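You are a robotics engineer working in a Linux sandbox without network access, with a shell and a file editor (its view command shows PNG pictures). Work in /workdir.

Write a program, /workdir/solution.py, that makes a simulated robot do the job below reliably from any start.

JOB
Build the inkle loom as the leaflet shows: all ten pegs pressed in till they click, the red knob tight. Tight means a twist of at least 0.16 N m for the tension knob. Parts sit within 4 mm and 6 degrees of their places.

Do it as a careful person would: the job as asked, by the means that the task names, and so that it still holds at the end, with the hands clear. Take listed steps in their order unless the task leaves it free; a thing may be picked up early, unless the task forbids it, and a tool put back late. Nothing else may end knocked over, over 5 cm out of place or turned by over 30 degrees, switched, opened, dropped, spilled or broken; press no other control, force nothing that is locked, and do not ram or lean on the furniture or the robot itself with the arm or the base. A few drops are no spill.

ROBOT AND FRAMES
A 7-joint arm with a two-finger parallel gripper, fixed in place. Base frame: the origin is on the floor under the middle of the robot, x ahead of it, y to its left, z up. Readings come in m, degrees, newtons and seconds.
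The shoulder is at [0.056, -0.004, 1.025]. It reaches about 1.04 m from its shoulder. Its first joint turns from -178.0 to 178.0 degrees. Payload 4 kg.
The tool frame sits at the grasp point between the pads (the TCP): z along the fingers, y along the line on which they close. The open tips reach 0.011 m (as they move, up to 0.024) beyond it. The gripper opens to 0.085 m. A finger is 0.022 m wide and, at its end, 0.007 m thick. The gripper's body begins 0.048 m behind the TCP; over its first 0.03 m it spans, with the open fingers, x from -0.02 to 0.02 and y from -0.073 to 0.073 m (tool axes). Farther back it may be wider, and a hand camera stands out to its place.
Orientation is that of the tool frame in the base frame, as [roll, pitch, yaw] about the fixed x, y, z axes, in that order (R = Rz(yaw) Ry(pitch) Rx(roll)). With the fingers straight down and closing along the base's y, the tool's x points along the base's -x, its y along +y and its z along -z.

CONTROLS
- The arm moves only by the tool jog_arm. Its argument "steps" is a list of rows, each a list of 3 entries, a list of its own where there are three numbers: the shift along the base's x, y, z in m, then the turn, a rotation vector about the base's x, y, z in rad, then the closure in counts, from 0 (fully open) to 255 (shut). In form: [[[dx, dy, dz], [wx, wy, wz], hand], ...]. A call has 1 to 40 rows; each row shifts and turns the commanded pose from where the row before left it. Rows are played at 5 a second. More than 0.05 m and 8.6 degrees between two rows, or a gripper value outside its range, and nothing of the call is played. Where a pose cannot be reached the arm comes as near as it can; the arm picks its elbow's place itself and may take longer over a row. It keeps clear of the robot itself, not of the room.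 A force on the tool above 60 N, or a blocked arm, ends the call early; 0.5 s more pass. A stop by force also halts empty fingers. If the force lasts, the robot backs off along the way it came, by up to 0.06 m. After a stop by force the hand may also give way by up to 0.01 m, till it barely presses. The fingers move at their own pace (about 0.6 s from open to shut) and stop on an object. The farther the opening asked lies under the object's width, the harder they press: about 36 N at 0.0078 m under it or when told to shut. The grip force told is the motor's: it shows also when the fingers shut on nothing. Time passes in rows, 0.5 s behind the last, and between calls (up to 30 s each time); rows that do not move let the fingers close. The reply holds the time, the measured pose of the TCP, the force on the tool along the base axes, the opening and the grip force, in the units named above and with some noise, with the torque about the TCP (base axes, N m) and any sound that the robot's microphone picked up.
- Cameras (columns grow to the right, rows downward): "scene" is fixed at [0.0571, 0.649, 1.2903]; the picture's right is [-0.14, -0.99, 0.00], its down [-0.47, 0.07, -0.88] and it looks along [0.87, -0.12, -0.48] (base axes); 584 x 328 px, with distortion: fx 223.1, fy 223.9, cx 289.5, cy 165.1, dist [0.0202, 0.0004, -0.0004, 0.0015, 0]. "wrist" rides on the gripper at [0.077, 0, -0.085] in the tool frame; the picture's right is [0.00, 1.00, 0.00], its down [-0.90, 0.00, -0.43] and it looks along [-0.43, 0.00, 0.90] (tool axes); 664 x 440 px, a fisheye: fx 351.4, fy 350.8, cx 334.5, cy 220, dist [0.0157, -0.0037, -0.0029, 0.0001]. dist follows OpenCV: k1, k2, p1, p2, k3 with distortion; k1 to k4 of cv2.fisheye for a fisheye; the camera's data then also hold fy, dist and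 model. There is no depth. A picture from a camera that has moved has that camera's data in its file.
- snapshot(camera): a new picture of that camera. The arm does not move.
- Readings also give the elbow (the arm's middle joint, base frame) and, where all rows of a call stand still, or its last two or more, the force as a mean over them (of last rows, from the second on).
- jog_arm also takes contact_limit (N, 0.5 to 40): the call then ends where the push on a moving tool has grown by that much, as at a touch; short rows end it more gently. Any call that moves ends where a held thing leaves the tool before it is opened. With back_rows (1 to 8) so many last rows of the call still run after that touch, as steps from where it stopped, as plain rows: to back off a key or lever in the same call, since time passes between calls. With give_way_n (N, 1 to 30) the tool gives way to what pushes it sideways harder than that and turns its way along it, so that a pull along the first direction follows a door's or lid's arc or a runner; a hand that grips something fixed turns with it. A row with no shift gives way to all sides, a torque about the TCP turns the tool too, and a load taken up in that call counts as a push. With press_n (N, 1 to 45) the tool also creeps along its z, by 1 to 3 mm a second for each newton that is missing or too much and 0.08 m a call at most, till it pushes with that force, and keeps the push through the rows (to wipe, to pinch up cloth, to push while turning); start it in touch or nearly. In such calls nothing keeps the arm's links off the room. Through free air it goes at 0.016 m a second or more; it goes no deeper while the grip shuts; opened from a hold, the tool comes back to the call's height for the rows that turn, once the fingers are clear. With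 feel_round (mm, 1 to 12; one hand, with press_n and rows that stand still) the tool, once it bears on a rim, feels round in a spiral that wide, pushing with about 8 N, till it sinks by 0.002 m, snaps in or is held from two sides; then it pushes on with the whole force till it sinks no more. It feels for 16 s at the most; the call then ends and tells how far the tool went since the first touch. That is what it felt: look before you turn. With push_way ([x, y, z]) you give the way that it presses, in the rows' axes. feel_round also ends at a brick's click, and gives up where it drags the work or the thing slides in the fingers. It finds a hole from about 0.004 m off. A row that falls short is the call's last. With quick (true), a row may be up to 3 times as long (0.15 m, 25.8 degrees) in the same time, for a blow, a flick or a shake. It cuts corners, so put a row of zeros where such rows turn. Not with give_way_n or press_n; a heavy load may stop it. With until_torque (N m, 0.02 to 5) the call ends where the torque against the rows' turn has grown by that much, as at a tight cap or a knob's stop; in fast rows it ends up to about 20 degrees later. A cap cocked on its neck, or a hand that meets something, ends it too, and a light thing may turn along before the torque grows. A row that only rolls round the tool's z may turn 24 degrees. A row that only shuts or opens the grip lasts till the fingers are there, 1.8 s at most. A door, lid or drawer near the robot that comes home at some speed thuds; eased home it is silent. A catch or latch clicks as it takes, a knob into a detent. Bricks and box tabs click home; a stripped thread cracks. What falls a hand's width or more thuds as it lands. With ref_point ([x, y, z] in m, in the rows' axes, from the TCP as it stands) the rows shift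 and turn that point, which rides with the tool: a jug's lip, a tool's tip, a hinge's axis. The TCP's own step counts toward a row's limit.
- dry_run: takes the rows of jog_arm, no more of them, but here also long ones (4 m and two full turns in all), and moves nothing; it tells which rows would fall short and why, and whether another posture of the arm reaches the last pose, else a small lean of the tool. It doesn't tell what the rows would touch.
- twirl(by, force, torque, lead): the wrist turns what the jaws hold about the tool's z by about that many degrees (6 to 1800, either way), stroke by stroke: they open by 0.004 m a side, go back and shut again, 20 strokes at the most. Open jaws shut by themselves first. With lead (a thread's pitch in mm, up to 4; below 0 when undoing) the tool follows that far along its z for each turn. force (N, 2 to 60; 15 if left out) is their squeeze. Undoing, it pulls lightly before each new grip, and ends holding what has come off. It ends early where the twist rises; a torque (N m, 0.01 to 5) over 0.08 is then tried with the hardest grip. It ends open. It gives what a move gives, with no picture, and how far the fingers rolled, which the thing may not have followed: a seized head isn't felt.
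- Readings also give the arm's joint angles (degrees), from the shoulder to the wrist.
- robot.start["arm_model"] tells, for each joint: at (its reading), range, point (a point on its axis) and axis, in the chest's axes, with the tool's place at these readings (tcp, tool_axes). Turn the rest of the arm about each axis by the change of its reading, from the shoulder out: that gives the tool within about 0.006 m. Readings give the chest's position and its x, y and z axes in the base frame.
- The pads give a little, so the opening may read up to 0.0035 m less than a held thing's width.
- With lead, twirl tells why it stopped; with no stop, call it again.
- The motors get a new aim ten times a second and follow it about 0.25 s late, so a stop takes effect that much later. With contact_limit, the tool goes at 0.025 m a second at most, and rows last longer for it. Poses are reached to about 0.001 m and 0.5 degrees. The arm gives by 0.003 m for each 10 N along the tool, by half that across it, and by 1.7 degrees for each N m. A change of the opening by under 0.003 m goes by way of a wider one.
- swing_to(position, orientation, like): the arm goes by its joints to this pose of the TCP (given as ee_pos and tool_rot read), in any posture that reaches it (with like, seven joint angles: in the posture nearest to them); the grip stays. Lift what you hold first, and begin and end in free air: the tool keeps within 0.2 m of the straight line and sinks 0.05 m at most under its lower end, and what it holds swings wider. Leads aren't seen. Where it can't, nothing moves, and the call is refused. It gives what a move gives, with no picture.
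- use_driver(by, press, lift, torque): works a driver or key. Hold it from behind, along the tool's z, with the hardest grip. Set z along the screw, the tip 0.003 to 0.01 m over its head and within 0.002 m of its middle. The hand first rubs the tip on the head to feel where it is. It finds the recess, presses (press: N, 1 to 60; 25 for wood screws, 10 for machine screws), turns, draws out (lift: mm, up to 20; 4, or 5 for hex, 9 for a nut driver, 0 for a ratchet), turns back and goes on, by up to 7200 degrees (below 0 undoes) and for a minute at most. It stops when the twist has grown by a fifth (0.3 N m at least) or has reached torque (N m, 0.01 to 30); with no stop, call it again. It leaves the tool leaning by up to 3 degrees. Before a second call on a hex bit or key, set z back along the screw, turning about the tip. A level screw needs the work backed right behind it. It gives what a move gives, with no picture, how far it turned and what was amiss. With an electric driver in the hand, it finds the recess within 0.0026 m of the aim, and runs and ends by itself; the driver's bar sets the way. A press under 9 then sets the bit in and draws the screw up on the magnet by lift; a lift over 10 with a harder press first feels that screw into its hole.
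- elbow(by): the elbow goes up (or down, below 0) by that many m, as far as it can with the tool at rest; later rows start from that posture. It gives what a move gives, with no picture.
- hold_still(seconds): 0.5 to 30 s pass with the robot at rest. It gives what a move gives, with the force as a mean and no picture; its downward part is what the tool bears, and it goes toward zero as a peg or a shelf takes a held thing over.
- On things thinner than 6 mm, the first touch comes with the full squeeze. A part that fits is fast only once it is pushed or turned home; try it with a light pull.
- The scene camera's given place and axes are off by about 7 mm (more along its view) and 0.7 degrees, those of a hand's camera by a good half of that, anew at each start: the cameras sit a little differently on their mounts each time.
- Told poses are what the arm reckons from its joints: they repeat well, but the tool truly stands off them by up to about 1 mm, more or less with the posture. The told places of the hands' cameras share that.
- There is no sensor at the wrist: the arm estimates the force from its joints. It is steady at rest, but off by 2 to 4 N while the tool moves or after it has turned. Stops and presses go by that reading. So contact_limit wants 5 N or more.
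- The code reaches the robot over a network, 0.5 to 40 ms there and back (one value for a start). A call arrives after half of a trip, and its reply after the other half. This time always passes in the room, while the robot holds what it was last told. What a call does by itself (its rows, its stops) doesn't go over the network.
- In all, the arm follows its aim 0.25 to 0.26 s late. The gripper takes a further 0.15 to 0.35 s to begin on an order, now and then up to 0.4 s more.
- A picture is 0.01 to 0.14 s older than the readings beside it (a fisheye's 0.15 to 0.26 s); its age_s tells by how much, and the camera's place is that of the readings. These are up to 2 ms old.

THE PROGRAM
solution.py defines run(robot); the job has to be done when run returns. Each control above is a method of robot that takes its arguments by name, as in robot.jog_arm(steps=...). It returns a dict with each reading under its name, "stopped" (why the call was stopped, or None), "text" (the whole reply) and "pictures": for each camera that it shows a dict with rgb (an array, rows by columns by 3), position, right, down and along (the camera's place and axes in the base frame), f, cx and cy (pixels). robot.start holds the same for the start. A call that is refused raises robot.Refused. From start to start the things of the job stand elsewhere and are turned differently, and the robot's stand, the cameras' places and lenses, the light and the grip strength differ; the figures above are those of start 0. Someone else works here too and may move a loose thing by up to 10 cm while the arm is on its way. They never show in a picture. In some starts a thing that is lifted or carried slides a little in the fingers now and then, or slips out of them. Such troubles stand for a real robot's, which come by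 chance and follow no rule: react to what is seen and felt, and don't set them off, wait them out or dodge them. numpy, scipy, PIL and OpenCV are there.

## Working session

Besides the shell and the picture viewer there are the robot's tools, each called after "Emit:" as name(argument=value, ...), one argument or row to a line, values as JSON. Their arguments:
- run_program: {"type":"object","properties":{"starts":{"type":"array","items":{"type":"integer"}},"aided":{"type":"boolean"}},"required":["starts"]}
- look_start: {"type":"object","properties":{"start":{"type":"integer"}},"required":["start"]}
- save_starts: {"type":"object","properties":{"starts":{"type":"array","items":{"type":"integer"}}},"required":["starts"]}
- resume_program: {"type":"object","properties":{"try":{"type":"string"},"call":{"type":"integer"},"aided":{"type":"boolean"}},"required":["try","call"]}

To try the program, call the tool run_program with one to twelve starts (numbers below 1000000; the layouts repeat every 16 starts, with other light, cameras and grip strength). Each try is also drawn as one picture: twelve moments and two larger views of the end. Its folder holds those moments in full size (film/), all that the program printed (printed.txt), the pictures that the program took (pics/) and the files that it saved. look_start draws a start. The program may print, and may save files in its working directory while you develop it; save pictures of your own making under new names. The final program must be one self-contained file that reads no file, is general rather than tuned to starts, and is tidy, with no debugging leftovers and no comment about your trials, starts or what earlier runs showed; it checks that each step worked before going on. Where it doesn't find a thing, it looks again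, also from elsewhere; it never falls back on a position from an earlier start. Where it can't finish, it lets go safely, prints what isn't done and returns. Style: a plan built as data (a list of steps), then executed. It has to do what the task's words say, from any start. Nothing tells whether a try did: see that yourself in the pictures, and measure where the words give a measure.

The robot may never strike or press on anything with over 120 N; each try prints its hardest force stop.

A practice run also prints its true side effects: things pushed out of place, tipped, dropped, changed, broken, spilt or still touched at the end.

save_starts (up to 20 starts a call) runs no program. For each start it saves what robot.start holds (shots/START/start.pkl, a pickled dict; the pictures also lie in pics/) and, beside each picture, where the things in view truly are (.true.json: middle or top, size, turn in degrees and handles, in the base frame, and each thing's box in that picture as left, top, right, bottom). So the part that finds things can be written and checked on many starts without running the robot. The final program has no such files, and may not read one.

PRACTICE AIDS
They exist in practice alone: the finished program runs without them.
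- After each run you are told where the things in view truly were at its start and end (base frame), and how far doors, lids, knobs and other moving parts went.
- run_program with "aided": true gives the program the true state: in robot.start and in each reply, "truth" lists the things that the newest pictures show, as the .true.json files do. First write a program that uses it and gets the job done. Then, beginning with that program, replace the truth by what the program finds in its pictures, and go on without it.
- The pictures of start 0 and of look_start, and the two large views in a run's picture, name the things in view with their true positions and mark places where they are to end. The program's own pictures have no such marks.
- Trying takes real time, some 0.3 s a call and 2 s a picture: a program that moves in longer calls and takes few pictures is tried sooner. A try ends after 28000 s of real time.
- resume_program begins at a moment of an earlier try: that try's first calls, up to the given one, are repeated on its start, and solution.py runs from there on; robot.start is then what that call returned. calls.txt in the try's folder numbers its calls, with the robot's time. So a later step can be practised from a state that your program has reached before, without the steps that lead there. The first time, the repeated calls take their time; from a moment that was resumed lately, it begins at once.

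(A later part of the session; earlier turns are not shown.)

View /workdir/tmp/m_wrist0.png

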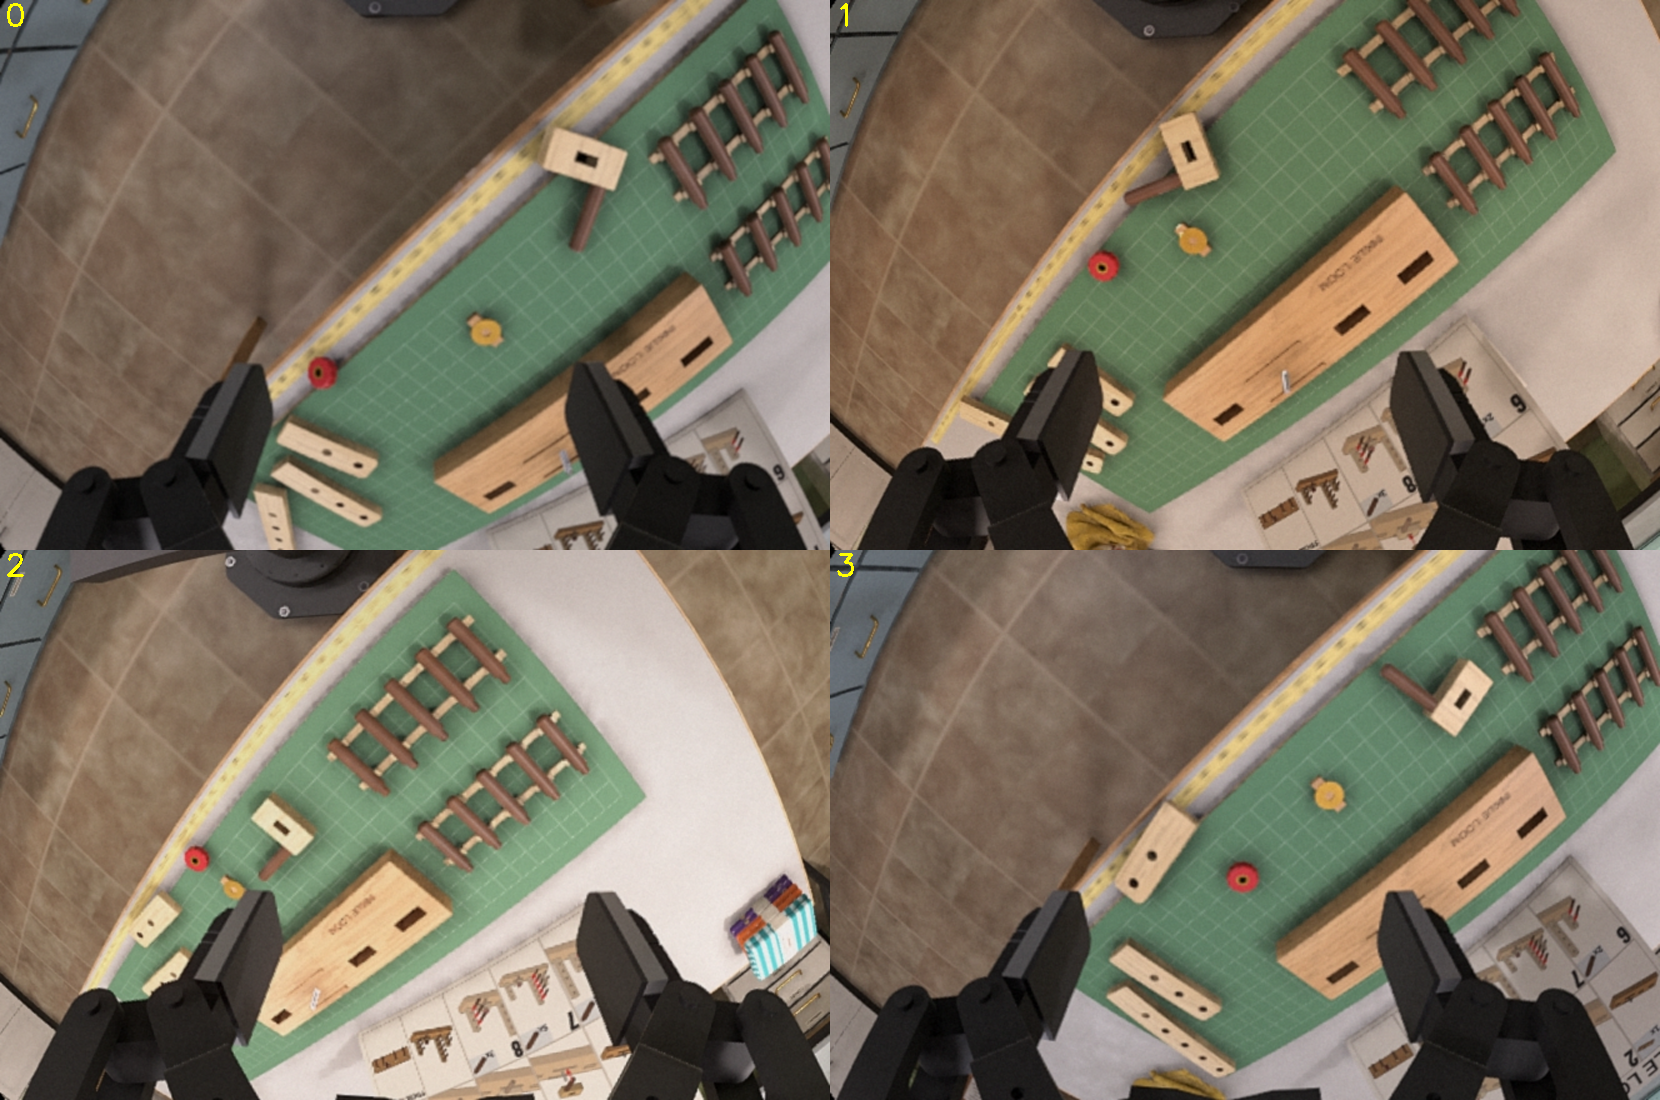

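View /workdir/tmp/m_scene0.png

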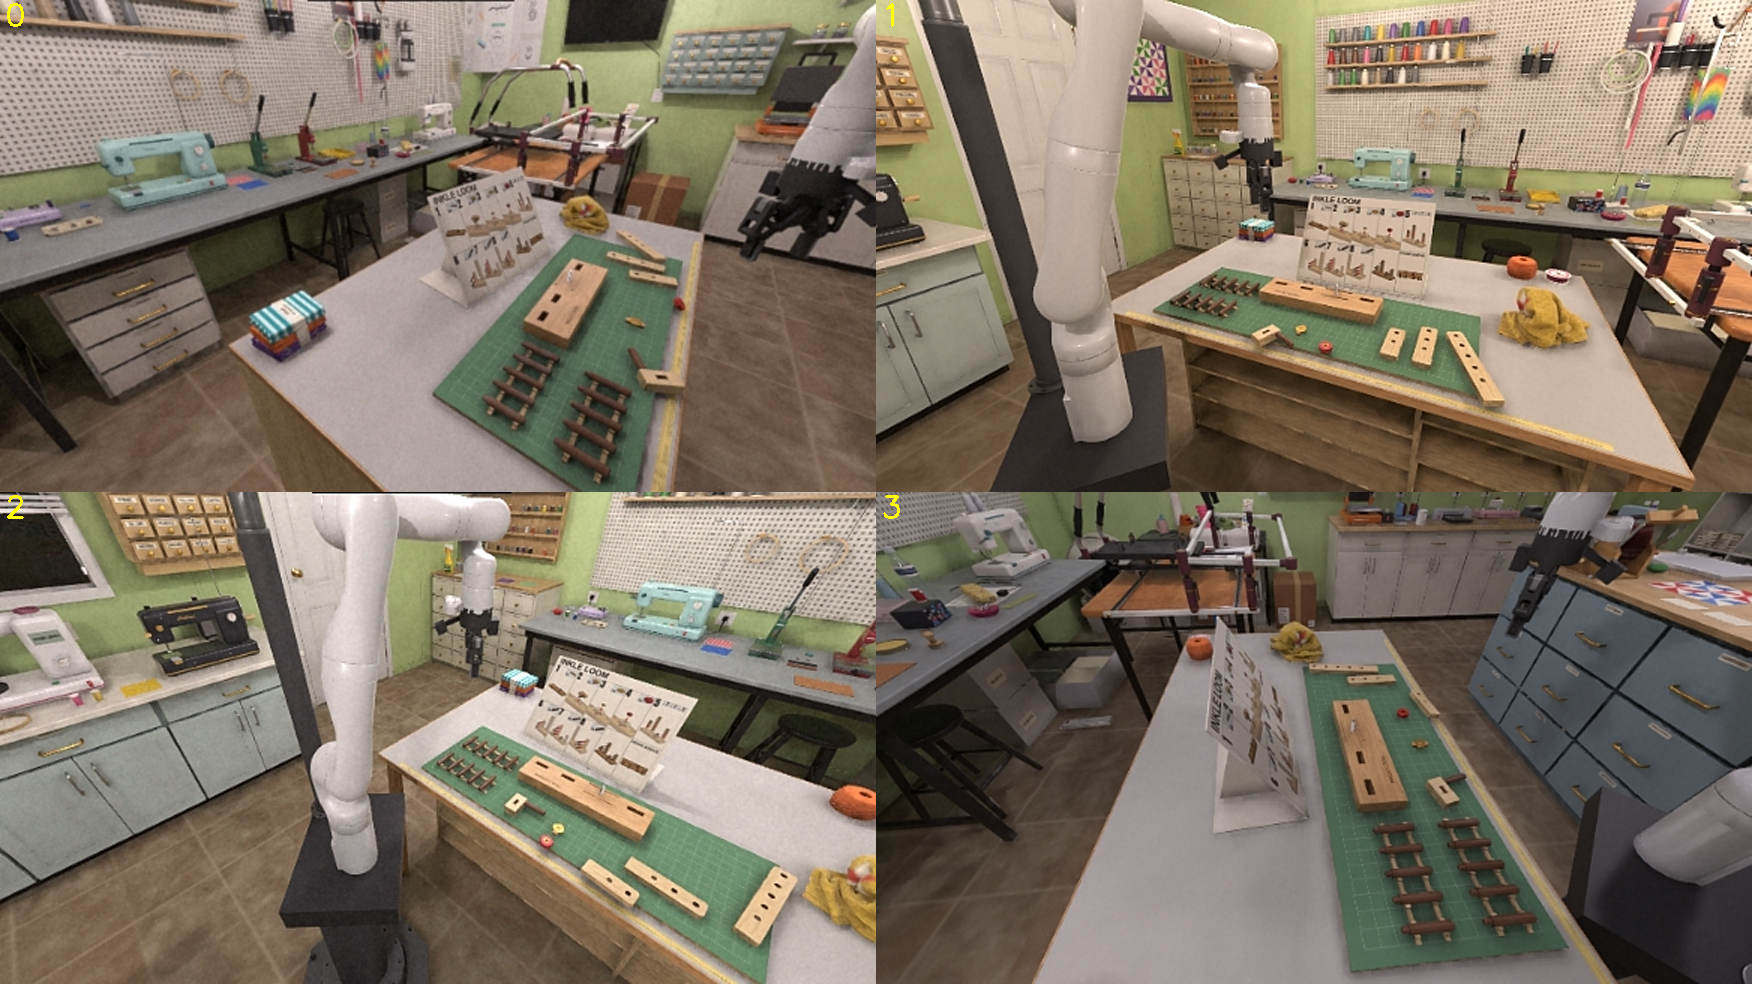

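```bash
mkdir -p /workdir/dev && cd /workdir && cat > dev/geo.py <<'EOF'
import numpy as np, cv2, json, pickle
from scipy.spatial.transform import Rotation as Rot

def load_pic(path):
    d=json.load(open(path.replace('.png','.json')))
    d={k:(np.array(v,float) if isinstance(v,list) else v) for k,v in d.items()}
    d['rgb']=cv2.imread(path)[:,:,::-1].copy()
    return d

def axes(p):
    M=np.array([p['right'],p['down'],p['along']],float)
    U,_,Vt=np.linalg.svd(M)
    return U@Vt

def project(p,X):
    X=np.asarray(X,float)
    c=(X-p['position'])@axes(p).T
    k=p['dist']
    if p['model']=='fisheye':
        r=np.hypot(c[...,0],c[...,1])+1e-12
        th=np.arctan2(r,c[...,2]); t2=th*th
        d=th*(1+t2*(k[0]+t2*(k[1]+t2*(k[2]+t2*k[3]))))
        x=c[...,0]*d/r; y=c[...,1]*d/r
    else:
        a=c[...,0]/c[...,2]; b=c[...,1]/c[...,2]; r2=a*a+b*b
        g=1+r2*(k[0]+r2*(k[1]+r2*k[4]))
        x=a*g+2*k[2]*a*b+k[3]*(r2+2*a*a); y=b*g+k[2]*(r2+2*b*b)+2*k[3]*a*b
    return np.stack([p['f']*x+p['cx'],p['fy']*y+p['cy']],-1)

def ray(p,uv):
    uv=np.asarray(uv,float)
    x=(uv[...,0]-p['cx'])/p['f']; y=(uv[...,1]-p['cy'])/p['fy']; k=p['dist']
    if p['model']=='fisheye':
        d=np.hypot(x,y)+1e-12; th=d.copy()
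        for _ in range(8):
            t2=th*th; th=d/(1+t2*(k[0]+t2*(k[1]+t2*(k[2]+t2*k[3]))))
        c=np.stack([np.sin(th)*x/d,np.sin(th)*y/d,np.cos(th)],-1)
    else:
        a,b=x.copy(),y.copy()
        for _ in range(10):
            r2=a*a+b*b; g=1+r2*(k[0]+r2*(k[1]+r2*k[4]))
            a=(x-2*k[2]*a*b-k[3]*(r2+2*a*a))/g; b=(y-k[2]*(r2+2*b*b)-2*k[3]*a*b)/g
        c=np.stack([a,b,np.ones_like(a)],-1); c/=np.linalg.norm(c,axis=-1,keepdims=True)
    return c@axes(p)

def on_z(p,uv,z):
    r=ray(p,uv); t=(z-p['position'][2])/r[...,2]
    return p['position']+r*t[...,None]

def ortho(p,o,ex,ey,w,h,res):
    i,j=np.meshgrid(np.arange(w),np.arange(h))
    X=np.asarray(o)+i[...,None]*res*np.asarray(ex)+j[...,None]*res*np.asarray(ey)
    uv=project(p,X).astype(np.float32)
    return cv2.remap(p['rgb'],uv[...,0],uv[...,1],cv2.INTER_CUBIC)

def triang(ps,uvs):
    A=np.zeros((3,3));b=np.zeros(3)
    for p,uv in zip(ps,uvs):
        r=ray(p,uv);M=np.eye(3)-np.outer(r,r);A+=M;b+=M@p['position']
    return np.linalg.solve(A,b)
U=np.array([1,-1,0])/2**.5; V=np.array([1,1,0])/2**.5; Z=np.array([0,0,1.])
def uvz(X):
    X=np.asarray(X); return np.stack([X@U,X@V,X[...,2]],-1)
def save(name,rgb): cv2.imwrite(name,np.ascontiguousarray(rgb[:,:,::-1]))
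EOF
cd dev && python3 -c "
from geo import *
np.set_printoptions(precision=3,suppress=True)
p=load_pic('../shots/1/pics/000_wrist.png'); s=load_pic('../shots/1/pics/000_scene.png')
# base corners in montage coordinates
for q in [(1402,194),(1458,264),(1222,440),(1167,401),(1415,267),(1352,320),(1228,415),(1283,393)]:
    uv=np.array([(q[0]-830)/1.25,q[1]/1.25]); print(q,uvz(on_z(p,uv,0.78)))
for q in [(1297,280),(1428,298)]:
    uv=np.array([(q[0]-876)/1.5,q[1]/1.5]); print(q,uvz(on_z(s,uv,0.745)))
for s in range(16):
    th={}
    for c in ['scene','wrist']:
        for t in json.load(open(f'/workdir/shots/{s}/pics/000_{c}.true.json'))['things']:
            th[(t['name'],tuple(t['centre']))]=t
    w=[t for t in th.values() if t['name']=='brass washer'][0]
    w=uvz(w['centre'])
    print(s,w,[ (t['name'][:9],tuple(map(float,np.round(uvz(t['centre'])-w,3)[:2])),t['yaw']+45) for t in th.values() if t['name'] not in('warp peg','brass washer')])
print([np.round(uvz(t['centre'])-w,3) for t in th.values() if t['name']=='warp peg'])
"

```

```text
(1402, 194) [0.079 0.547 0.78 ]
(1458, 264) [0.078 0.649 0.78 ]
(1222, 440) [0.427 0.644 0.78 ]
(1167, 401) [0.425 0.553 0.78 ]
(1415, 267) [0.115 0.617 0.78 ]
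(1352, 320) [0.201 0.618 0.78 ]
(1228, 415) [0.389 0.619 0.78 ]
(1283, 393) [0.319 0.639 0.78 ]
(1297, 280) [0.135 0.696 0.745]
(1428, 298) [0.539 0.743 0.745]
0 [0.361 0.495 0.76 ] [('short pos', (0.23, -0.004), 13.0), ('tall post', (0.444, 0.064), -53.0), ('medium po', (0.301, 0.052), 0.0), ('tension b', (-0.139, -0.052), 121.0), ('tension k', (0.148, -0.074), -12.0)]
1 [0.26  0.445 0.76 ] [('short pos', (0.231, 0.033), 0.0), ('tall post', (0.403, 0.025), 22.0), ('medium po', (0.303, 0.052), 0.0), ('tension b', (-0.038, -0.076), 65.0), ('tension k', (0.088, -0.049), 71.0)]
2 [0.36  0.445 0.76 ] [('short pos', (0.151, -0.061), -95.0), ('tall post', (0.403, 0.12), -11.0), ('medium po', (0.24, 0.012), -94.0), ('tension b', (-0.094, -0.006), 90.0), ('tension k', (-0.002, -0.06), -109.0)]
3 [0.36  0.395 0.76 ] [('short pos', (0.17, -0.076), -79.0), ('tall post', (0.38, 0.129), -9.0), ('medium po', (0.302, 0.052), 0.0), ('tension b', (-0.148, -0.018), 14.0), ('tension k', (0.122, 0.005), -80.0)]
4 [0.31  0.495 0.76 ] [('short pos', (0.221, 0.078), 165.0), ('tall post', (0.375, 0.092), 0.0), ('medium po', (0.303, 0.052), 0.0), ('tension b', (-0.107, -0.046), -15.0), ('tension k', (-0.203, -0.086), 135.0)]
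5 [0.26  0.495 0.76 ] [('short pos', (0.173, -0.027), 159.0), ('tall post', (0.423, 0.041), 144.0), ('medium po', (0.301, 0.052), 0.0), ('tension b', (-0.097, -0.011), 78.0), ('tension k', (0.087, -0.086), 37.0)]
6 [0.36  0.496 0.76 ] [('short pos', (0.247, 0.047), -90.0), ('tall post', (0.428, 0.032), 36.0), ('medium po', (0.262, 0.197), 110.0), ('tension b', (0.08, -0.033), -5.0), ('tension k', (0.15, 0.055), 151.0)]
7 [0.26  0.495 0.76 ] [('short pos', (0.23, 0.032), 0.0), ('tall post', (0.375, 0.092), 0.0), ('medium po', (0.302, 0.052), 0.0), ('tension b', (-0.115, -0.015), 118.0), ('tension k', (0.042, -0.074), 155.0)]
8 [0.31  0.395 0.76 ] [('short pos', (0.325, 0.195), 95.0), ('tall post', (0.441, 0.04), 201.0), ('medium po', (0.214, 0.011), 35.0), ('tension b', (-0.115, -0.026), 54.0), ('tension k', (0.224, 0.151), -126.0)]
9 [0.26  0.545 0.76 ] [('short pos', (0.177, -0.005), 224.0), ('tall post', (0.375, 0.092), 0.0), ('medium po', (0.303, 0.052), 0.0), ('tension b', (-0.093, -0.045), -128.0), ('tension k', (0.259, 0.177), 73.0)]
10 [0.26  0.595 0.76 ] [('short pos', (0.269, 0.107), 150.0), ('tall post', (0.474, 0.095), -118.0), ('medium po', (0.069, -0.025), 4.0), ('tension b', (-0.11, 0.001), 0.0), ('tension k', (-0.197, -0.074), 157.0)]
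11 [0.26  0.545 0.76 ] [('short pos', (0.187, -0.013), -24.0), ('tall post', (0.375, 0.092), 0.0), ('medium po', (0.303, 0.052), 0.0), ('tension b', (-0.172, -0.009), 185.0), ('tension k', (0.111, -0.087), -133.0)]
12 [0.21  0.545 0.76 ] [('short pos', (0.174, 0.035), -97.0), ('tall post', (0.34, 0.168), -43.0), ('medium po', (0.18, -0.072), -83.0), ('tension b', (-0.078, 0.021), 164.0), ('tension k', (0.214, 0.211), 83.0)]
13 [0.31  0.495 0.76 ] [('short pos', (0.23, 0.032), 0.0), ('tall post', (0.375, 0.092), 0.0), ('medium po', (0.303, 0.052), 0.0), ('tension b', (-0.151, -0.063), 72.0), ('tension k', (0.156, 0.049), 73.0)]
14 [0.41  0.445 0.76 ] [('short pos', (0.212, 0.139), 12.0), ('tall post', (0.401, 0.168), 1.0), ('medium po', (0.194, -0.013), 96.0), ('tension b', (-0.083, 0.024), -83.0), ('tension k', (-0.033, -0.054), -116.0)]
15 [0.36  0.496 0.76 ] [('short pos', (0.053, -0.002), -4.0), ('tall post', (0.342, 0.076), -59.0), ('medium po', (0.247, -0.057), 99.0), ('tension b', (-0.115, -0.075), 34.0), ('tension k', (-0.118, 0.012), -90.0)]
[array([-0.4  ,  0.01 ,  0.003]), array([-0.358,  0.01 ,  0.003]), array([-0.316,  0.009,  0.003]), array([-0.274,  0.01 ,  0.003]), array([-0.232,  0.01 ,  0.003]), array([-0.4  ,  0.14 ,  0.003]), array([-0.358,  0.14 ,  0.003]), array([-0.316,  0.139,  0.003]), array([-0.274,  0.14 ,  0.003]), array([-0.232,  0.14 ,  0.003])]
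```

```bash
cd /workdir && cat > dev/explore_head.py <<'EOF'
import numpy as np, cv2, pickle
from scipy.spatial.transform import Rotation as Rot
np.set_printoptions(precision=4,suppress=True,linewidth=160)
U=np.array([1,-1,0])/2**.5; V=np.array([1,1,0])/2**.5; Z=np.array([0,0,1.])
def W(u,v,z): return u*U+v*V+z*Z
def unit(a): a=np.asarray(a,float); return a/np.linalg.norm(a)
CAM_P=np.array([0.077,0,-0.085]); CAM_R=np.array([[0,1,0],[-0.9027,0,-0.4302],[-0.4302,0,0.9027]]).T
class Arm:
    def __init__(s,robot):
        s.r=robot; s.last=robot.start; s.hand=0
        s.p=np.array(s.last['ee_pos']); s.R=Rot.from_euler('xyz',s.last['tool_rot'],degrees=True).as_matrix()
    def go(s,p,R=None,hand=None,step=0.045,astep=8,**kw):
        R=s.R if R is None else R
        if hand is not None: s.hand=hand
        d=np.asarray(p)-s.p; w=Rot.from_matrix(R@s.R.T).as_rotvec()
        n=int(max(1,np.ceil(np.linalg.norm(d)/step),np.ceil(np.degrees(np.linalg.norm(w))/astep)))
        row=[(d/n).tolist(),(w/n).tolist(),s.hand]
        while n>0:
            s.last=s.r.jog_arm(steps=[row]*min(n,40),**kw); n-=40
        s.p=np.array(s.last['ee_pos']); s.R=Rot.from_euler('xyz',s.last['tool_rot'],degrees=True).as_matrix()
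        return s.last
    def cam(s,c,at,right):
        a=unit(np.asarray(at)-c); r=unit(right-a*(a@right)); d=np.cross(a,r)
        R=np.array([r,d,a]).T@CAM_R.T
        R=Rot.from_matrix(R).as_matrix()
        return s.go(c-R@CAM_P,R)
EOF
cat dev/explore_head.py > solution.py && cat >> solution.py <<'EOF'
def run(robot):
    A=Arm(robot)
    r=A.cam(W(0.33,0.45,1.07),W(0.33,0.75,0.85),-U); print(r['text']); print(r.keys(), r['pictures'].keys())
    r=robot.snapshot(camera='wrist'); print(r['text'])
    for u in (0.19,0.26,0.33,0.40,0.47):
        r=A.cam(W(u,0.58,1.02),W(u,0.77,0.93),-U); print(r['text'])
        robot.snapshot(camera='wrist')
    for u in (0.47,0.40,0.33,0.26,0.19):
        r=A.cam(W(u,0.57,0.93),W(u,0.73,0.83),-U); print(r['text'])
        robot.snapshot(camera='wrist')
EOF
```

```text
(no output)
```

Emit:
run_program(
  starts=[1],
  aided=true,
)

```text
start 1: the program ran to its end; ended at 13 s after 22 calls; force stops 0; side effects: none; picture: runs/003_start1/film.png
truly, at the start (base frame, m): short post middle [0.684, -0.009, 0.758], turned -45.0 degrees; tall post middle [0.801, -0.136, 0.758], turned -23.0 degrees; medium post middle [0.749, -0.046, 0.758], turned -45.0 degrees; tension block middle [0.417, 0.104, 0.762], turned 20.0 degrees; brass washer middle [0.498, 0.131, 0.76], turned -45.0 degrees; warp peg middle [0.223, 0.421, 0.763], turned -45.0 degrees; warp peg middle [0.253, 0.391, 0.763], turned -45.0 degrees; warp peg middle [0.282, 0.362, 0.763], turned -45.0 degrees; warp peg middle [0.312, 0.332, 0.763], turned -45.0 degrees; warp peg middle [0.342, 0.302, 0.763], turned -45.0 degrees; warp peg middle [0.315, 0.513, 0.763], turned -45.0 degrees; warp peg middle [0.345, 0.483, 0.763], turned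 -45.0 degrees; warp peg middle [0.374, 0.454, 0.763], turned -45.0 degrees; warp peg middle [0.404, 0.424, 0.763], turned -45.0 degrees; warp peg middle [0.434, 0.394, 0.763], turned -45.0 degrees; tension knob middle [0.525, 0.034, 0.759], turned 26.0 degrees
truly, at the end (base frame, m): short post middle [0.684, -0.009, 0.758], turned -45.0 degrees; tall post middle [0.801, -0.136, 0.758], turned -23.0 degrees; medium post middle [0.749, -0.046, 0.758], turned -45.0 degrees; tension block middle [0.417, 0.104, 0.762], turned 20.0 degrees; brass washer middle [0.498, 0.131, 0.76], turned -45.0 degrees; warp peg middle [0.223, 0.421, 0.763], turned -45.0 degrees; warp peg middle [0.253, 0.391, 0.763], turned -45.0 degrees; warp peg middle [0.282, 0.362, 0.763], turned -45.0 degrees; warp peg middle [0.312, 0.332, 0.763], turned -45.0 degrees; warp peg middle [0.342, 0.302, 0.763], turned -45.0 degrees; warp peg middle [0.345, 0.483, 0.763], turned -45.0 degrees; warp peg middle [0.374, 0.454, 0.763], turned -45.0 degrees; warp peg middle [0.404, 0.424, 0.763], turned -45.0 degrees; warp peg middle [0.434, 0.394, 0.763], turned -45.0 degrees; tension knob middle [0.525, 0.034, 0.759], turned 26.0 degrees; loom base middle [0.597, 0.244, 0.784], turned -45.0 degrees
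(1 is at the shoulder); short by 0.037 m and 0.0 degrees)
joints allow a turn about the tool's z of: [350.0, 0.0]
chest position: [-0.0001, 0.0002, 1.0247]
chest axes: [[1.0, 0.0, 0.0], [0.0, 1.0, 0.0], [0.0, 0.0, 1.0]]
time: 9.2
ee_pos: [0.7699, 0.2096, 0.9985]
tool_rot: [-179.8, 39.3, -135.0]
force: [-0.3, 1.1, 0.1]
ft_torque: [-0.08, -0.24, -0.14]
grip_width: 0.0853
gripper_force: 0.1
joint angles: [-18.2, 80.8, -113.7, 66.2, 94.1, 76.2, 175.6]
elbow: [0.449, -0.1431, 1.098]
out of reach, approached as far as the arm can: row 1 (row 1: joint 7 at its end (1 is at the shoulder); short by 0.038 m and 2.0 degrees)
joints allow a turn about the tool's z of: [350.0, 0.0]
chest position: [-0.0001, 0.0002, 1.0247]
chest axes: [[1.0, 0.0, 0.0], [0.0, 1.0, 0.0], [0.0, 0.0, 1.0]]
time: 10.3
ee_pos: [0.7639, 0.1983, 0.9002]
tool_rot: [179.7, 32.2, -135.6]
force: [-0.5, 2.7, 0.0]
ft_torque: [-0.37, -0.16, -0.15]
grip_width: 0.0853
gripper_force: 0.1
joint angles: [-18.3, 86.1, -107.7, 67.6, 95.7, 75.7, 175.1]
elbow: [0.4541, -0.145, 1.0599]
joints allow a turn about the tool's z of: [350.0, 0.0]
chest position: [-0.0001, 0.0002, 1.0247]
chest axes: [[1.0, 0.0, 0.0], [0.0, 1.0, 0.0], [0.0, 0.0, 1.0]]
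time: 11.2
ee_pos: [0.7157, 0.2467, 0.8996]
tool_rot: [-179.5, 32.4, -134.9]
force: [-0.5, 1.3, -0.9]
ft_torque: [-0.09, -0.22, -0.08]
grip_width: 0.0853
gripper_force: 0.1
joint angles: [-16.8, 85.3, -105.9, 78.1, 98.4, 75.6, 163.0]
elbow: [0.457, -0.134, 1.066]
joints allow a turn about the tool's z of: [360.0, -10.0]
chest position: [-0.0001, 0.0002, 1.0247]
chest axes: [[1.0, 0.0, 0.0], [0.0, 1.0, 0.0], [0.0, 0.0, 1.0]]
time: 12.2
ee_pos: [0.6643, 0.2982, 0.8996]
tool_rot: [179.8, 32.6, -134.9]
force: [-0.6, 1.2, -0.3]
ft_torque: [-0.17, -0.16, -0.09]
grip_width: 0.0853
gripper_force: 0.0
joint angles: [-13.5, 84.4, -104.9, 85.9, 100.5, 76.2, 151.6]
elbow: [0.4629, -0.1111, 1.072]
joints allow a turn about the tool's z of: [350.0, -20.0]
chest position: [-0.0001, 0.0002, 1.0247]
chest axes: [[1.0, 0.0, 0.0], [0.0, 1.0, 0.0], [0.0, 0.0, 1.0]]
time: 13.2
ee_pos: [0.616, 0.3471, 0.8999]
tool_rot: [179.7, 32.6, -135.0]
force: [-1.5, 0.3, -0.3]
ft_torque: [0.02, -0.45, -0.15]
grip_width: 0.0853
gripper_force: 0.0
joint angles: [-8.6, 83.0, -103.5, 91.2, 102.7, 77.5, 141.0]
elbow: [0.47, -0.076, 1.0819]
joints allow a turn about the tool's z of: [330.0, -30.0]
chest position: [-0.0001, 0.0002, 1.0247]
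chest axes: [[1.0, 0.0001, 0.0], [-0.0001, 1.0, 0.0], [0.0, 0.0, 1.0]]
```

```bash
cd /workdir && ls runs/003_start1 runs/003_start1/pics runs/003_start1/film; cat runs/003_start1/calls.txt | cut -c1-200 | head; head -60 runs/003_start1/printed.txt
```

```text
runs/003_start1:
calls.txt
film
film.png
pics
printed.txt
solution.py

runs/003_start1/film:
00_0s.png
01_0s.png
02_5s.png
03_5s.png
04_5s.png
05_5s.png
06_10s.png
07_10s.png
08_10s.png
09_10s.png
10_13s.png
11_13s.png

runs/003_start1/pics:
000_scene.json
000_scene.png
000_wrist.json
000_wrist.png
002_wrist.json
002_wrist.png
004_wrist.json
004_wrist.png
007_wrist.json
007_wrist.png
009_wrist.json
009_wrist.png
011_wrist.json
011_wrist.png
013_wrist.json
013_wrist.png
015_wrist.json
015_wrist.png
018_wrist.json
018_wrist.png
020_wrist.json
020_wrist.png
022_wrist.json
022_wrist.png
024_wrist.json
024_wrist.png
1 2.4 s jog_arm
2 2.4 s snapshot
3 3.9 s jog_arm
4 3.9 s snapshot
5 5.0 s jog_arm
6 5.0 s snapshot
7 6.3 s jog_arm
8 6.3 s snapshot
9 7.7 s jog_arm
10 7.7 s snapshot
time: 2.4
ee_pos: [0.6287, 0.1611, 1.032]
tool_rot: [-179.9, 28.1, -134.9]
force: [-1.5, 1.6, -0.9]
ft_torque: [-0.09, -0.29, -0.15]
grip_width: 0.0853
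gripper_force: 0.0
joint angles: [-32.7, 50.2, -84.8, 83.5, 52.1, 62.1, 175.5]
elbow: [0.3221, -0.1819, 1.299]
joints allow a turn about the tool's z of: [360.0, -10.0]
chest position: [-0.0001, 0.0002, 1.0247]
chest axes: [[1.0, -0.0001, 0.0], [0.0001, 1.0, 0.0], [0.0, 0.0, 1.0]]
dict_keys(['stopped', 'text', 'time', 'ee_pos', 'tool_rot', 'force', 'ft_torque', 'grip_width', 'gripper_force', 'joint angles', 'elbow', "joints allow a turn about the tool's z of", 'chest position', 'chest axes', 'truth', 'pictures']) dict_keys([])
taken
time: 3.9
ee_pos: [0.624, 0.3567, 1.0019]
tool_rot: [-179.9, 39.2, -134.9]
force: [-1.1, 1.1, -0.3]
ft_torque: [-0.05, -0.33, -0.19]
grip_width: 0.0853
gripper_force: 0.0
joint angles: [-10.1, 48.6, -71.3, 88.5, 66.9, 41.6, 148.2]
elbow: [0.3649, -0.0641, 1.3081]
joints allow a turn about the tool's z of: [360.0, -30.0]
chest position: [-0.0001, 0.0002, 1.0247]
chest axes: [[1.0, 0.0, 0.0], [0.0, 1.0, 0.0], [0.0, 0.0, 1.0]]
time: 5.0
ee_pos: [0.6741, 0.3059, 1.0028]
tool_rot: [179.9, 39.4, -135.2]
force: [-1.9, 1.2, -0.8]
ft_torque: [-0.05, -0.38, -0.18]
grip_width: 0.0853
gripper_force: 0.0
joint angles: [-16.1, 53.2, -74.3, 83.0, 63.6, 43.9, 160.0]
elbow: [0.3769, -0.1021, 1.2821]
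joints allow a turn about the tool's z of: [360.0, -20.0]
chest position: [-0.0001, 0.0002, 1.0247]
chest axes: [[1.0, -0.0001, 0.0001], [0.0001, 1.0, 0.0], [-0.0001, 0.0, 1.0]]
time: 6.3
ee_pos: [0.7244, 0.2571, 1.004]
tool_rot: [179.9, 39.0, -135.0]
force: [-0.8, 2.2, -1.0]
ft_torque: [-0.02, -0.45, -0.17]
grip_width: 0.0853
gripper_force: 0.0
joint angles: [-19.2, 58.1, -76.9, 74.3, 60.3, 48.8, 172.7]
elbow: [0.3911, -0.1258, 1.2531]
joints allow a turn about the tool's z of: [360.0, -10.0]
chest position: [-0.0001, 0.0002, 1.0247]
chest axes: [[1.0, 0.0, 0.0], [0.0, 1.0, 0.0], [0.0, 0.0, 1.0]]
time: 7.7
ee_pos: [0.7689, 0.2116, 1.0024]
tool_rot: [180.0, 39.3, -135.0]
force: [-0.2, 1.9, -0.7]
ft_torque: [-0.03, -0.31, -0.19]
grip_width: 0.0853
gripper_force: 0.0
joint angles: [-18.2, 80.1, -113.2, 66.0, 93.2, 75.9, 175.5]
elbow: [0.4482, -0.1431, 1.1031]
out of reach, approached as far as the arm can: row 2 (row 2: joint 7 at its end (1 is at the shoulder); short by 0.006 m and 0.0 degrees)
```

View /workdir/runs/003_start1/film.png

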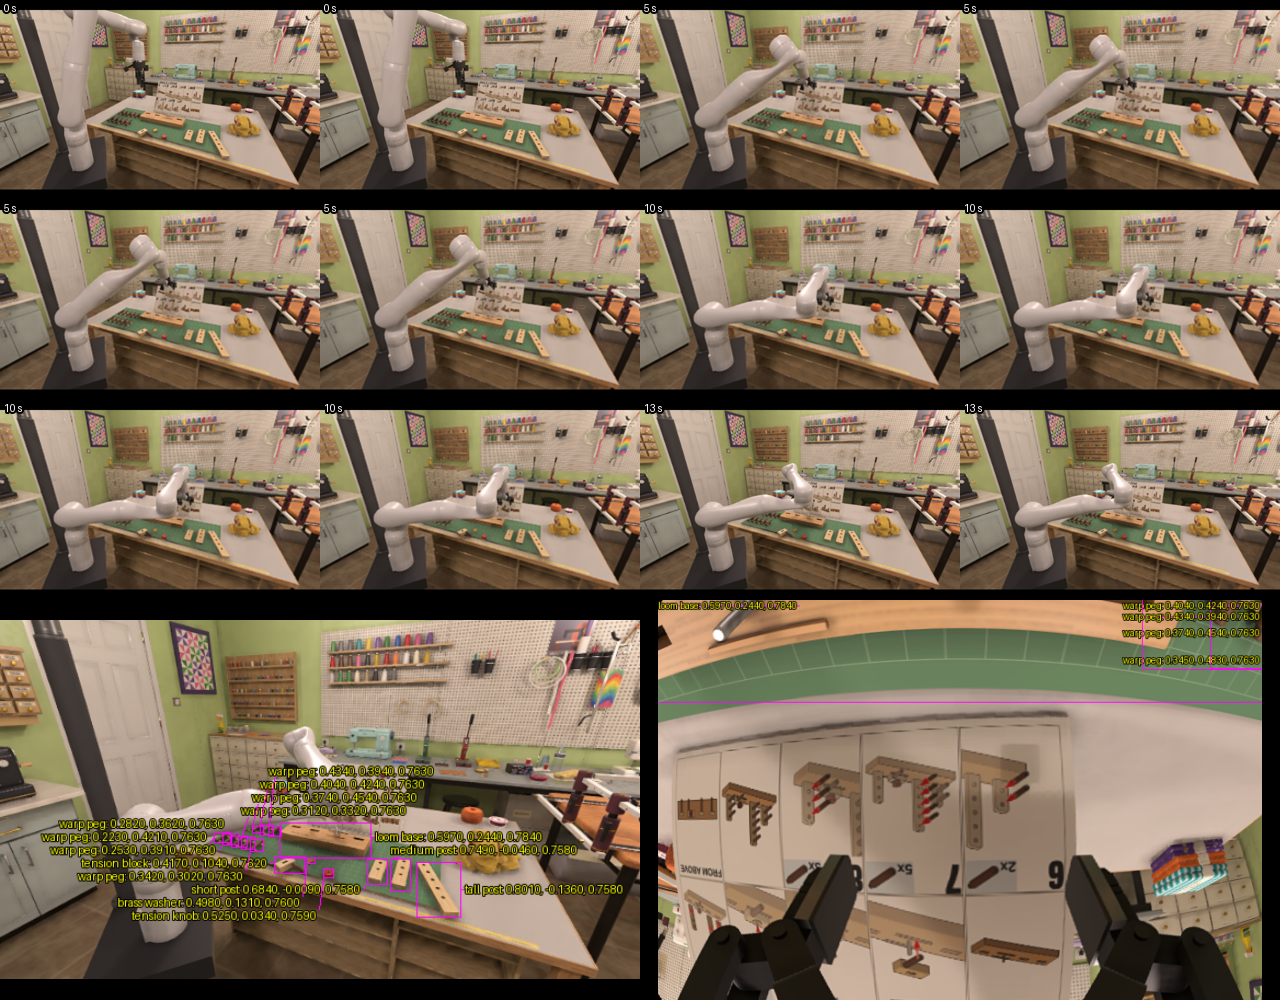

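```bash
cd /workdir && python3 -c "
import cv2,numpy as np
ims=[cv2.resize(cv2.imread(f'runs/003_start1/pics/{n:03d}_wrist.png')[::-1,::-1],None,fx=1.3,fy=1.3,interpolation=cv2.INTER_CUBIC) for n in (4,7,11,22)]
cv2.imwrite('tmp/a.png',np.vstack([np.hstack(ims[:2]),np.hstack(ims[2:])]))"
```

```text
(no output)
```

View /workdir/tmp/a.png

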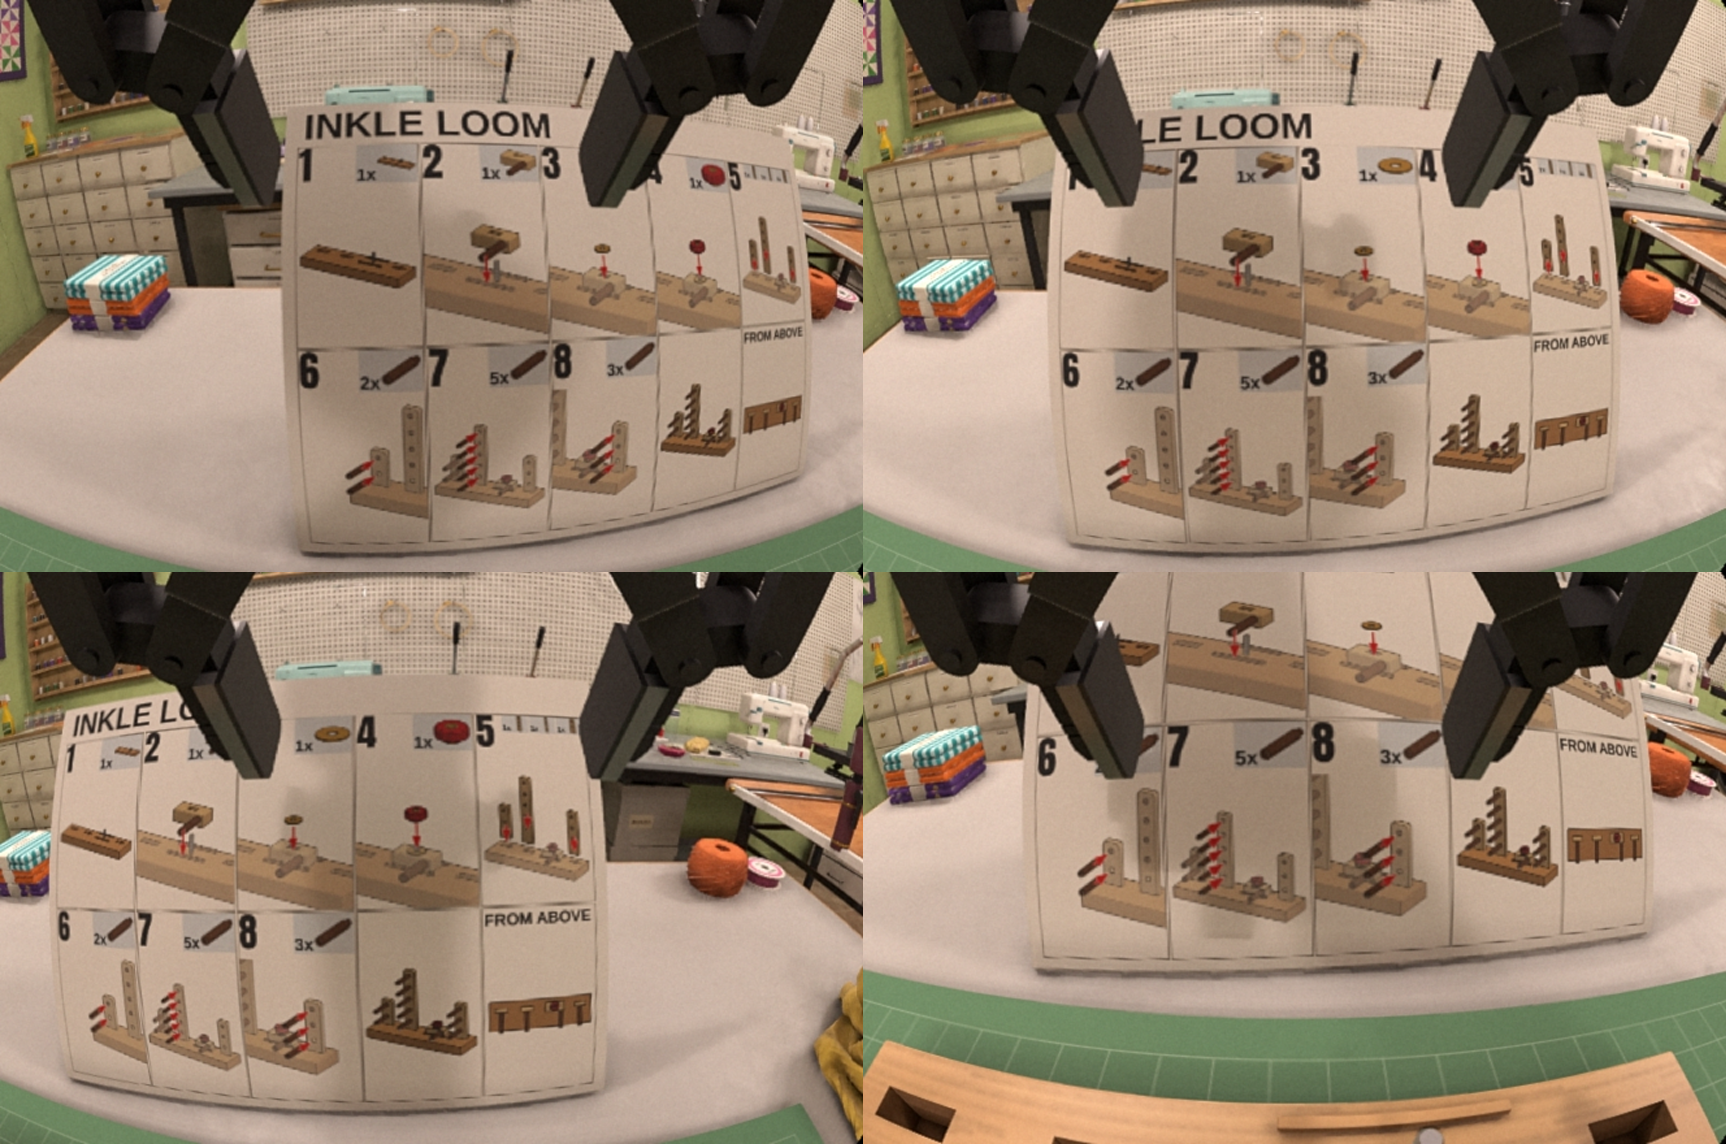

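```bash
cd /workdir/dev && python3 -c "
from geo import *
np.set_printoptions(precision=4,suppress=True)
P={n:load_pic(f'../runs/003_start1/pics/{n:03d}_wrist.png') for n in (2,4,7,9,11,13,15,18,20,22,24)}
def c(q,ox,oy): return np.array([663-(q[0]-ox)/1.3,439-(q[1]-oy)/1.3])
bl=triang([P[4],P[11],P[22]],[c((301,552),0,0),c((70,1087),0,572),c((1035,970),863,572)])
br=triang([P[4],P[11],P[22]],[c((803,482),0,0),c((605,1090),0,572),c((1650,935),863,572)])
tl=triang([P[4],P[11]],[c((285,110),0,0),c((62,710),0,572)])
print(uvz(bl),uvz(br),uvz(tl))
ex=(br-bl);L=np.linalg.norm(ex);ex/=L;ey=bl-tl;ey-=ex*(ey@ex);H=np.linalg.norm(ey);ey/=H
print(L,H)
res=0.0002
o=bl-ey*H
def crop(n,x0,x1,y0,y1): return ortho(P[n],o+ex*x0+ey*y0,ex,ey,int((x1-x0)/res),int((y1-y0)/res),res)
a=np.hstack([crop(4,0.08,0.16,0.06,0.16),crop(7,0.16,0.24,0.06,0.16),crop(11,0.24,0.32,0.06,0.16),crop(13,0.32,0.40,0.06,0.16)])
b=np.hstack([crop(24,0.0,0.08,0.18,0.28),crop(20,0.16,0.24,0.18,0.28),crop(18,0.24,0.32,0.18,0.28),crop(15,0.32,0.40,0.18,0.28)])
w=min(a.shape[1],b.shape[1])
save('../tmp/a.png',np.vstack([a[:,:w],b[:,:w]]))
"
```

```text
[0.1041 0.7399 0.741 ] [0.5246 0.7672 0.7378] [0.0922 0.8884 1.0053]
0.42134321233902666 0.3033615901759191
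```

View /workdir/tmp/a.png

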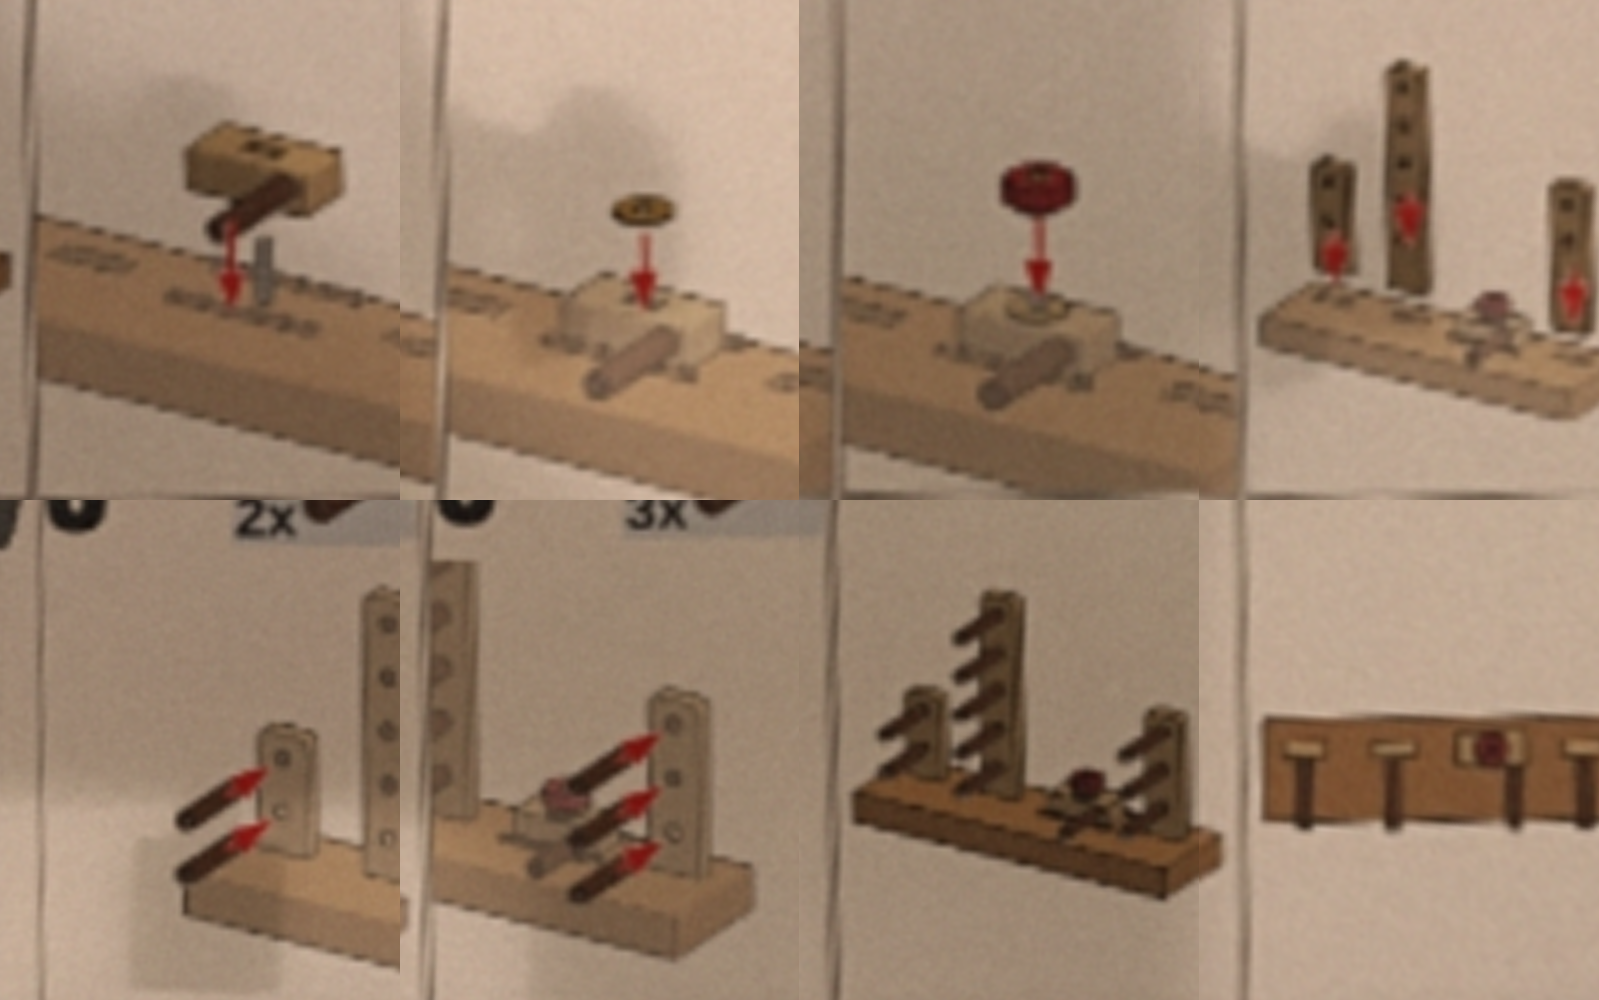

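```bash
cd /workdir && cat dev/explore_head.py > solution.py && cat >> solution.py <<'EOF'
def run(robot):
    A=Arm(robot)
    seen={}
    def shot(tag,c,at,right=-U):
        r=A.cam(c,at,right)
        if 'out of reach' in r['text']: print(tag,'short')
        r=robot.snapshot(camera='wrist')
        for t in r['truth']:
            if t['name']=='loom base': seen['b']=t
    X=np.array([0,1.,0])
    Yr=unit(-U*0.7+X*0.7)
    shot('over',W(0.25,0.45,1.15),W(0.25,0.55,0.76),X)
    for u in (0.115,0.2,0.31,0.39):
        shot('base',W(u,0.60,0.95),W(u,0.615,0.78),X)
    for u in (0.39,0.31,0.2,0.115):
        shot('base',W(u,0.49,0.90),W(u,0.615,0.79),X)
    for v in (0.585,0.455):
        shot('peg',W(0.0,v,0.93),W(0.0,v,0.76),X)
    shot('peg',W(0.12,0.42,0.88),W(0.03,0.455,0.76),V)
    shot('peg',W(0.0,0.35,0.88),W(0.0,0.455,0.76),-U)
    shot('block',W(0.22,0.37,0.93),W(0.22,0.37,0.76),X)
    shot('block',W(0.22,0.28,0.87),W(0.22,0.37,0.76),X)
    shot('washer',W(0.26,0.445,0.91),W(0.26,0.445,0.76),X)
    shot('washer',W(0.26,0.35,0.85),W(0.26,0.445,0.76),X)
    shot('knob',W(0.348,0.396,0.91),W(0.348,0.396,0.76),X)
    shot('knob',W(0.3,0.32,0.85),W(0.348,0.396,0.76),X)
    shot('post',W(0.52,0.48,0.94),W(0.52,0.48,0.76),X)
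    shot('post',W(0.45,0.40,0.88),W(0.52,0.48,0.76),X)
    shot('post',W(0.62,0.47,0.98),W(0.66,0.47,0.76),X)
    print(seen)
EOF
```

```text
(no output)
```

Emit:
run_program(
  starts=[1],
  aided=true,
)

```text
start 1: the program ran to its end; ended at 47 s after 44 calls; force stops 0; side effects: none; picture: runs/004_start1/film.png
truly, at the start (base frame, m): short post middle [0.684, -0.009, 0.758], turned -45.0 degrees; tall post middle [0.801, -0.136, 0.758], turned -23.0 degrees; medium post middle [0.749, -0.046, 0.758], turned -45.0 degrees; tension block middle [0.417, 0.104, 0.762], turned 20.0 degrees; brass washer middle [0.498, 0.131, 0.76], turned -45.0 degrees; warp peg middle [0.223, 0.421, 0.763], turned -45.0 degrees; warp peg middle [0.253, 0.391, 0.763], turned -45.0 degrees; warp peg middle [0.282, 0.362, 0.763], turned -45.0 degrees; warp peg middle [0.312, 0.332, 0.763], turned -45.0 degrees; warp peg middle [0.342, 0.302, 0.763], turned -45.0 degrees; warp peg middle [0.315, 0.513, 0.763], turned -45.0 degrees; warp peg middle [0.345, 0.483, 0.763], turned -45.0 degrees; warp peg middle [0.374, 0.454, 0.763], turned -45.0 degrees; warp peg middle [0.404, 0.424, 0.763], turned -45.0 degrees; warp peg middle [0.434, 0.394, 0.763], turned -45.0 degrees; tension knob middle [0.525, 0.034, 0.759], turned 26.0 degrees
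truly, at the end (base frame, m): short post middle [0.684, -0.009, 0.758], turned -45.0 degrees; tall post middle [0.801, -0.136, 0.758], turned -23.0 degrees; medium post middle [0.749, -0.046, 0.758], turned -45.0 degrees; tension block middle [0.414, 0.101, 0.758], turned 19.0 degrees; brass washer middle [0.498, 0.131, 0.76], turned -45.0 degrees; warp peg middle [0.223, 0.421, 0.763], turned -45.0 degrees; warp peg middle [0.253, 0.391, 0.763], turned -45.0 degrees; warp peg middle [0.282, 0.362, 0.763], turned -45.0 degrees; warp peg middle [0.312, 0.332, 0.763], turned -45.0 degrees; warp peg middle [0.342, 0.302, 0.763], turned -45.0 degrees; warp peg middle [0.345, 0.483, 0.763], turned -45.0 degrees; warp peg middle [0.374, 0.454, 0.763], turned -45.0 degrees; warp peg middle [0.404, 0.424, 0.763], turned -45.0 degrees; warp peg middle [0.434, 0.394, 0.763], turned -45.0 degrees; tension knob middle [0.525, 0.034, 0.759], turned 26.0 degrees; yellow t-shirt middle [1.092, -0.069, 0.772], its own corners (two of the hem, then the upper outer ends) [[1.039, -0.128, 0.741], [1.084, -0.071, 0.741], [1.196, -0.103, 0.741], [0.999, -0.053, 0.741]], the middle of its top edge [1.167, -0.025, 0.745], 20% lying open
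base short
base short
post short
post short
{}
```

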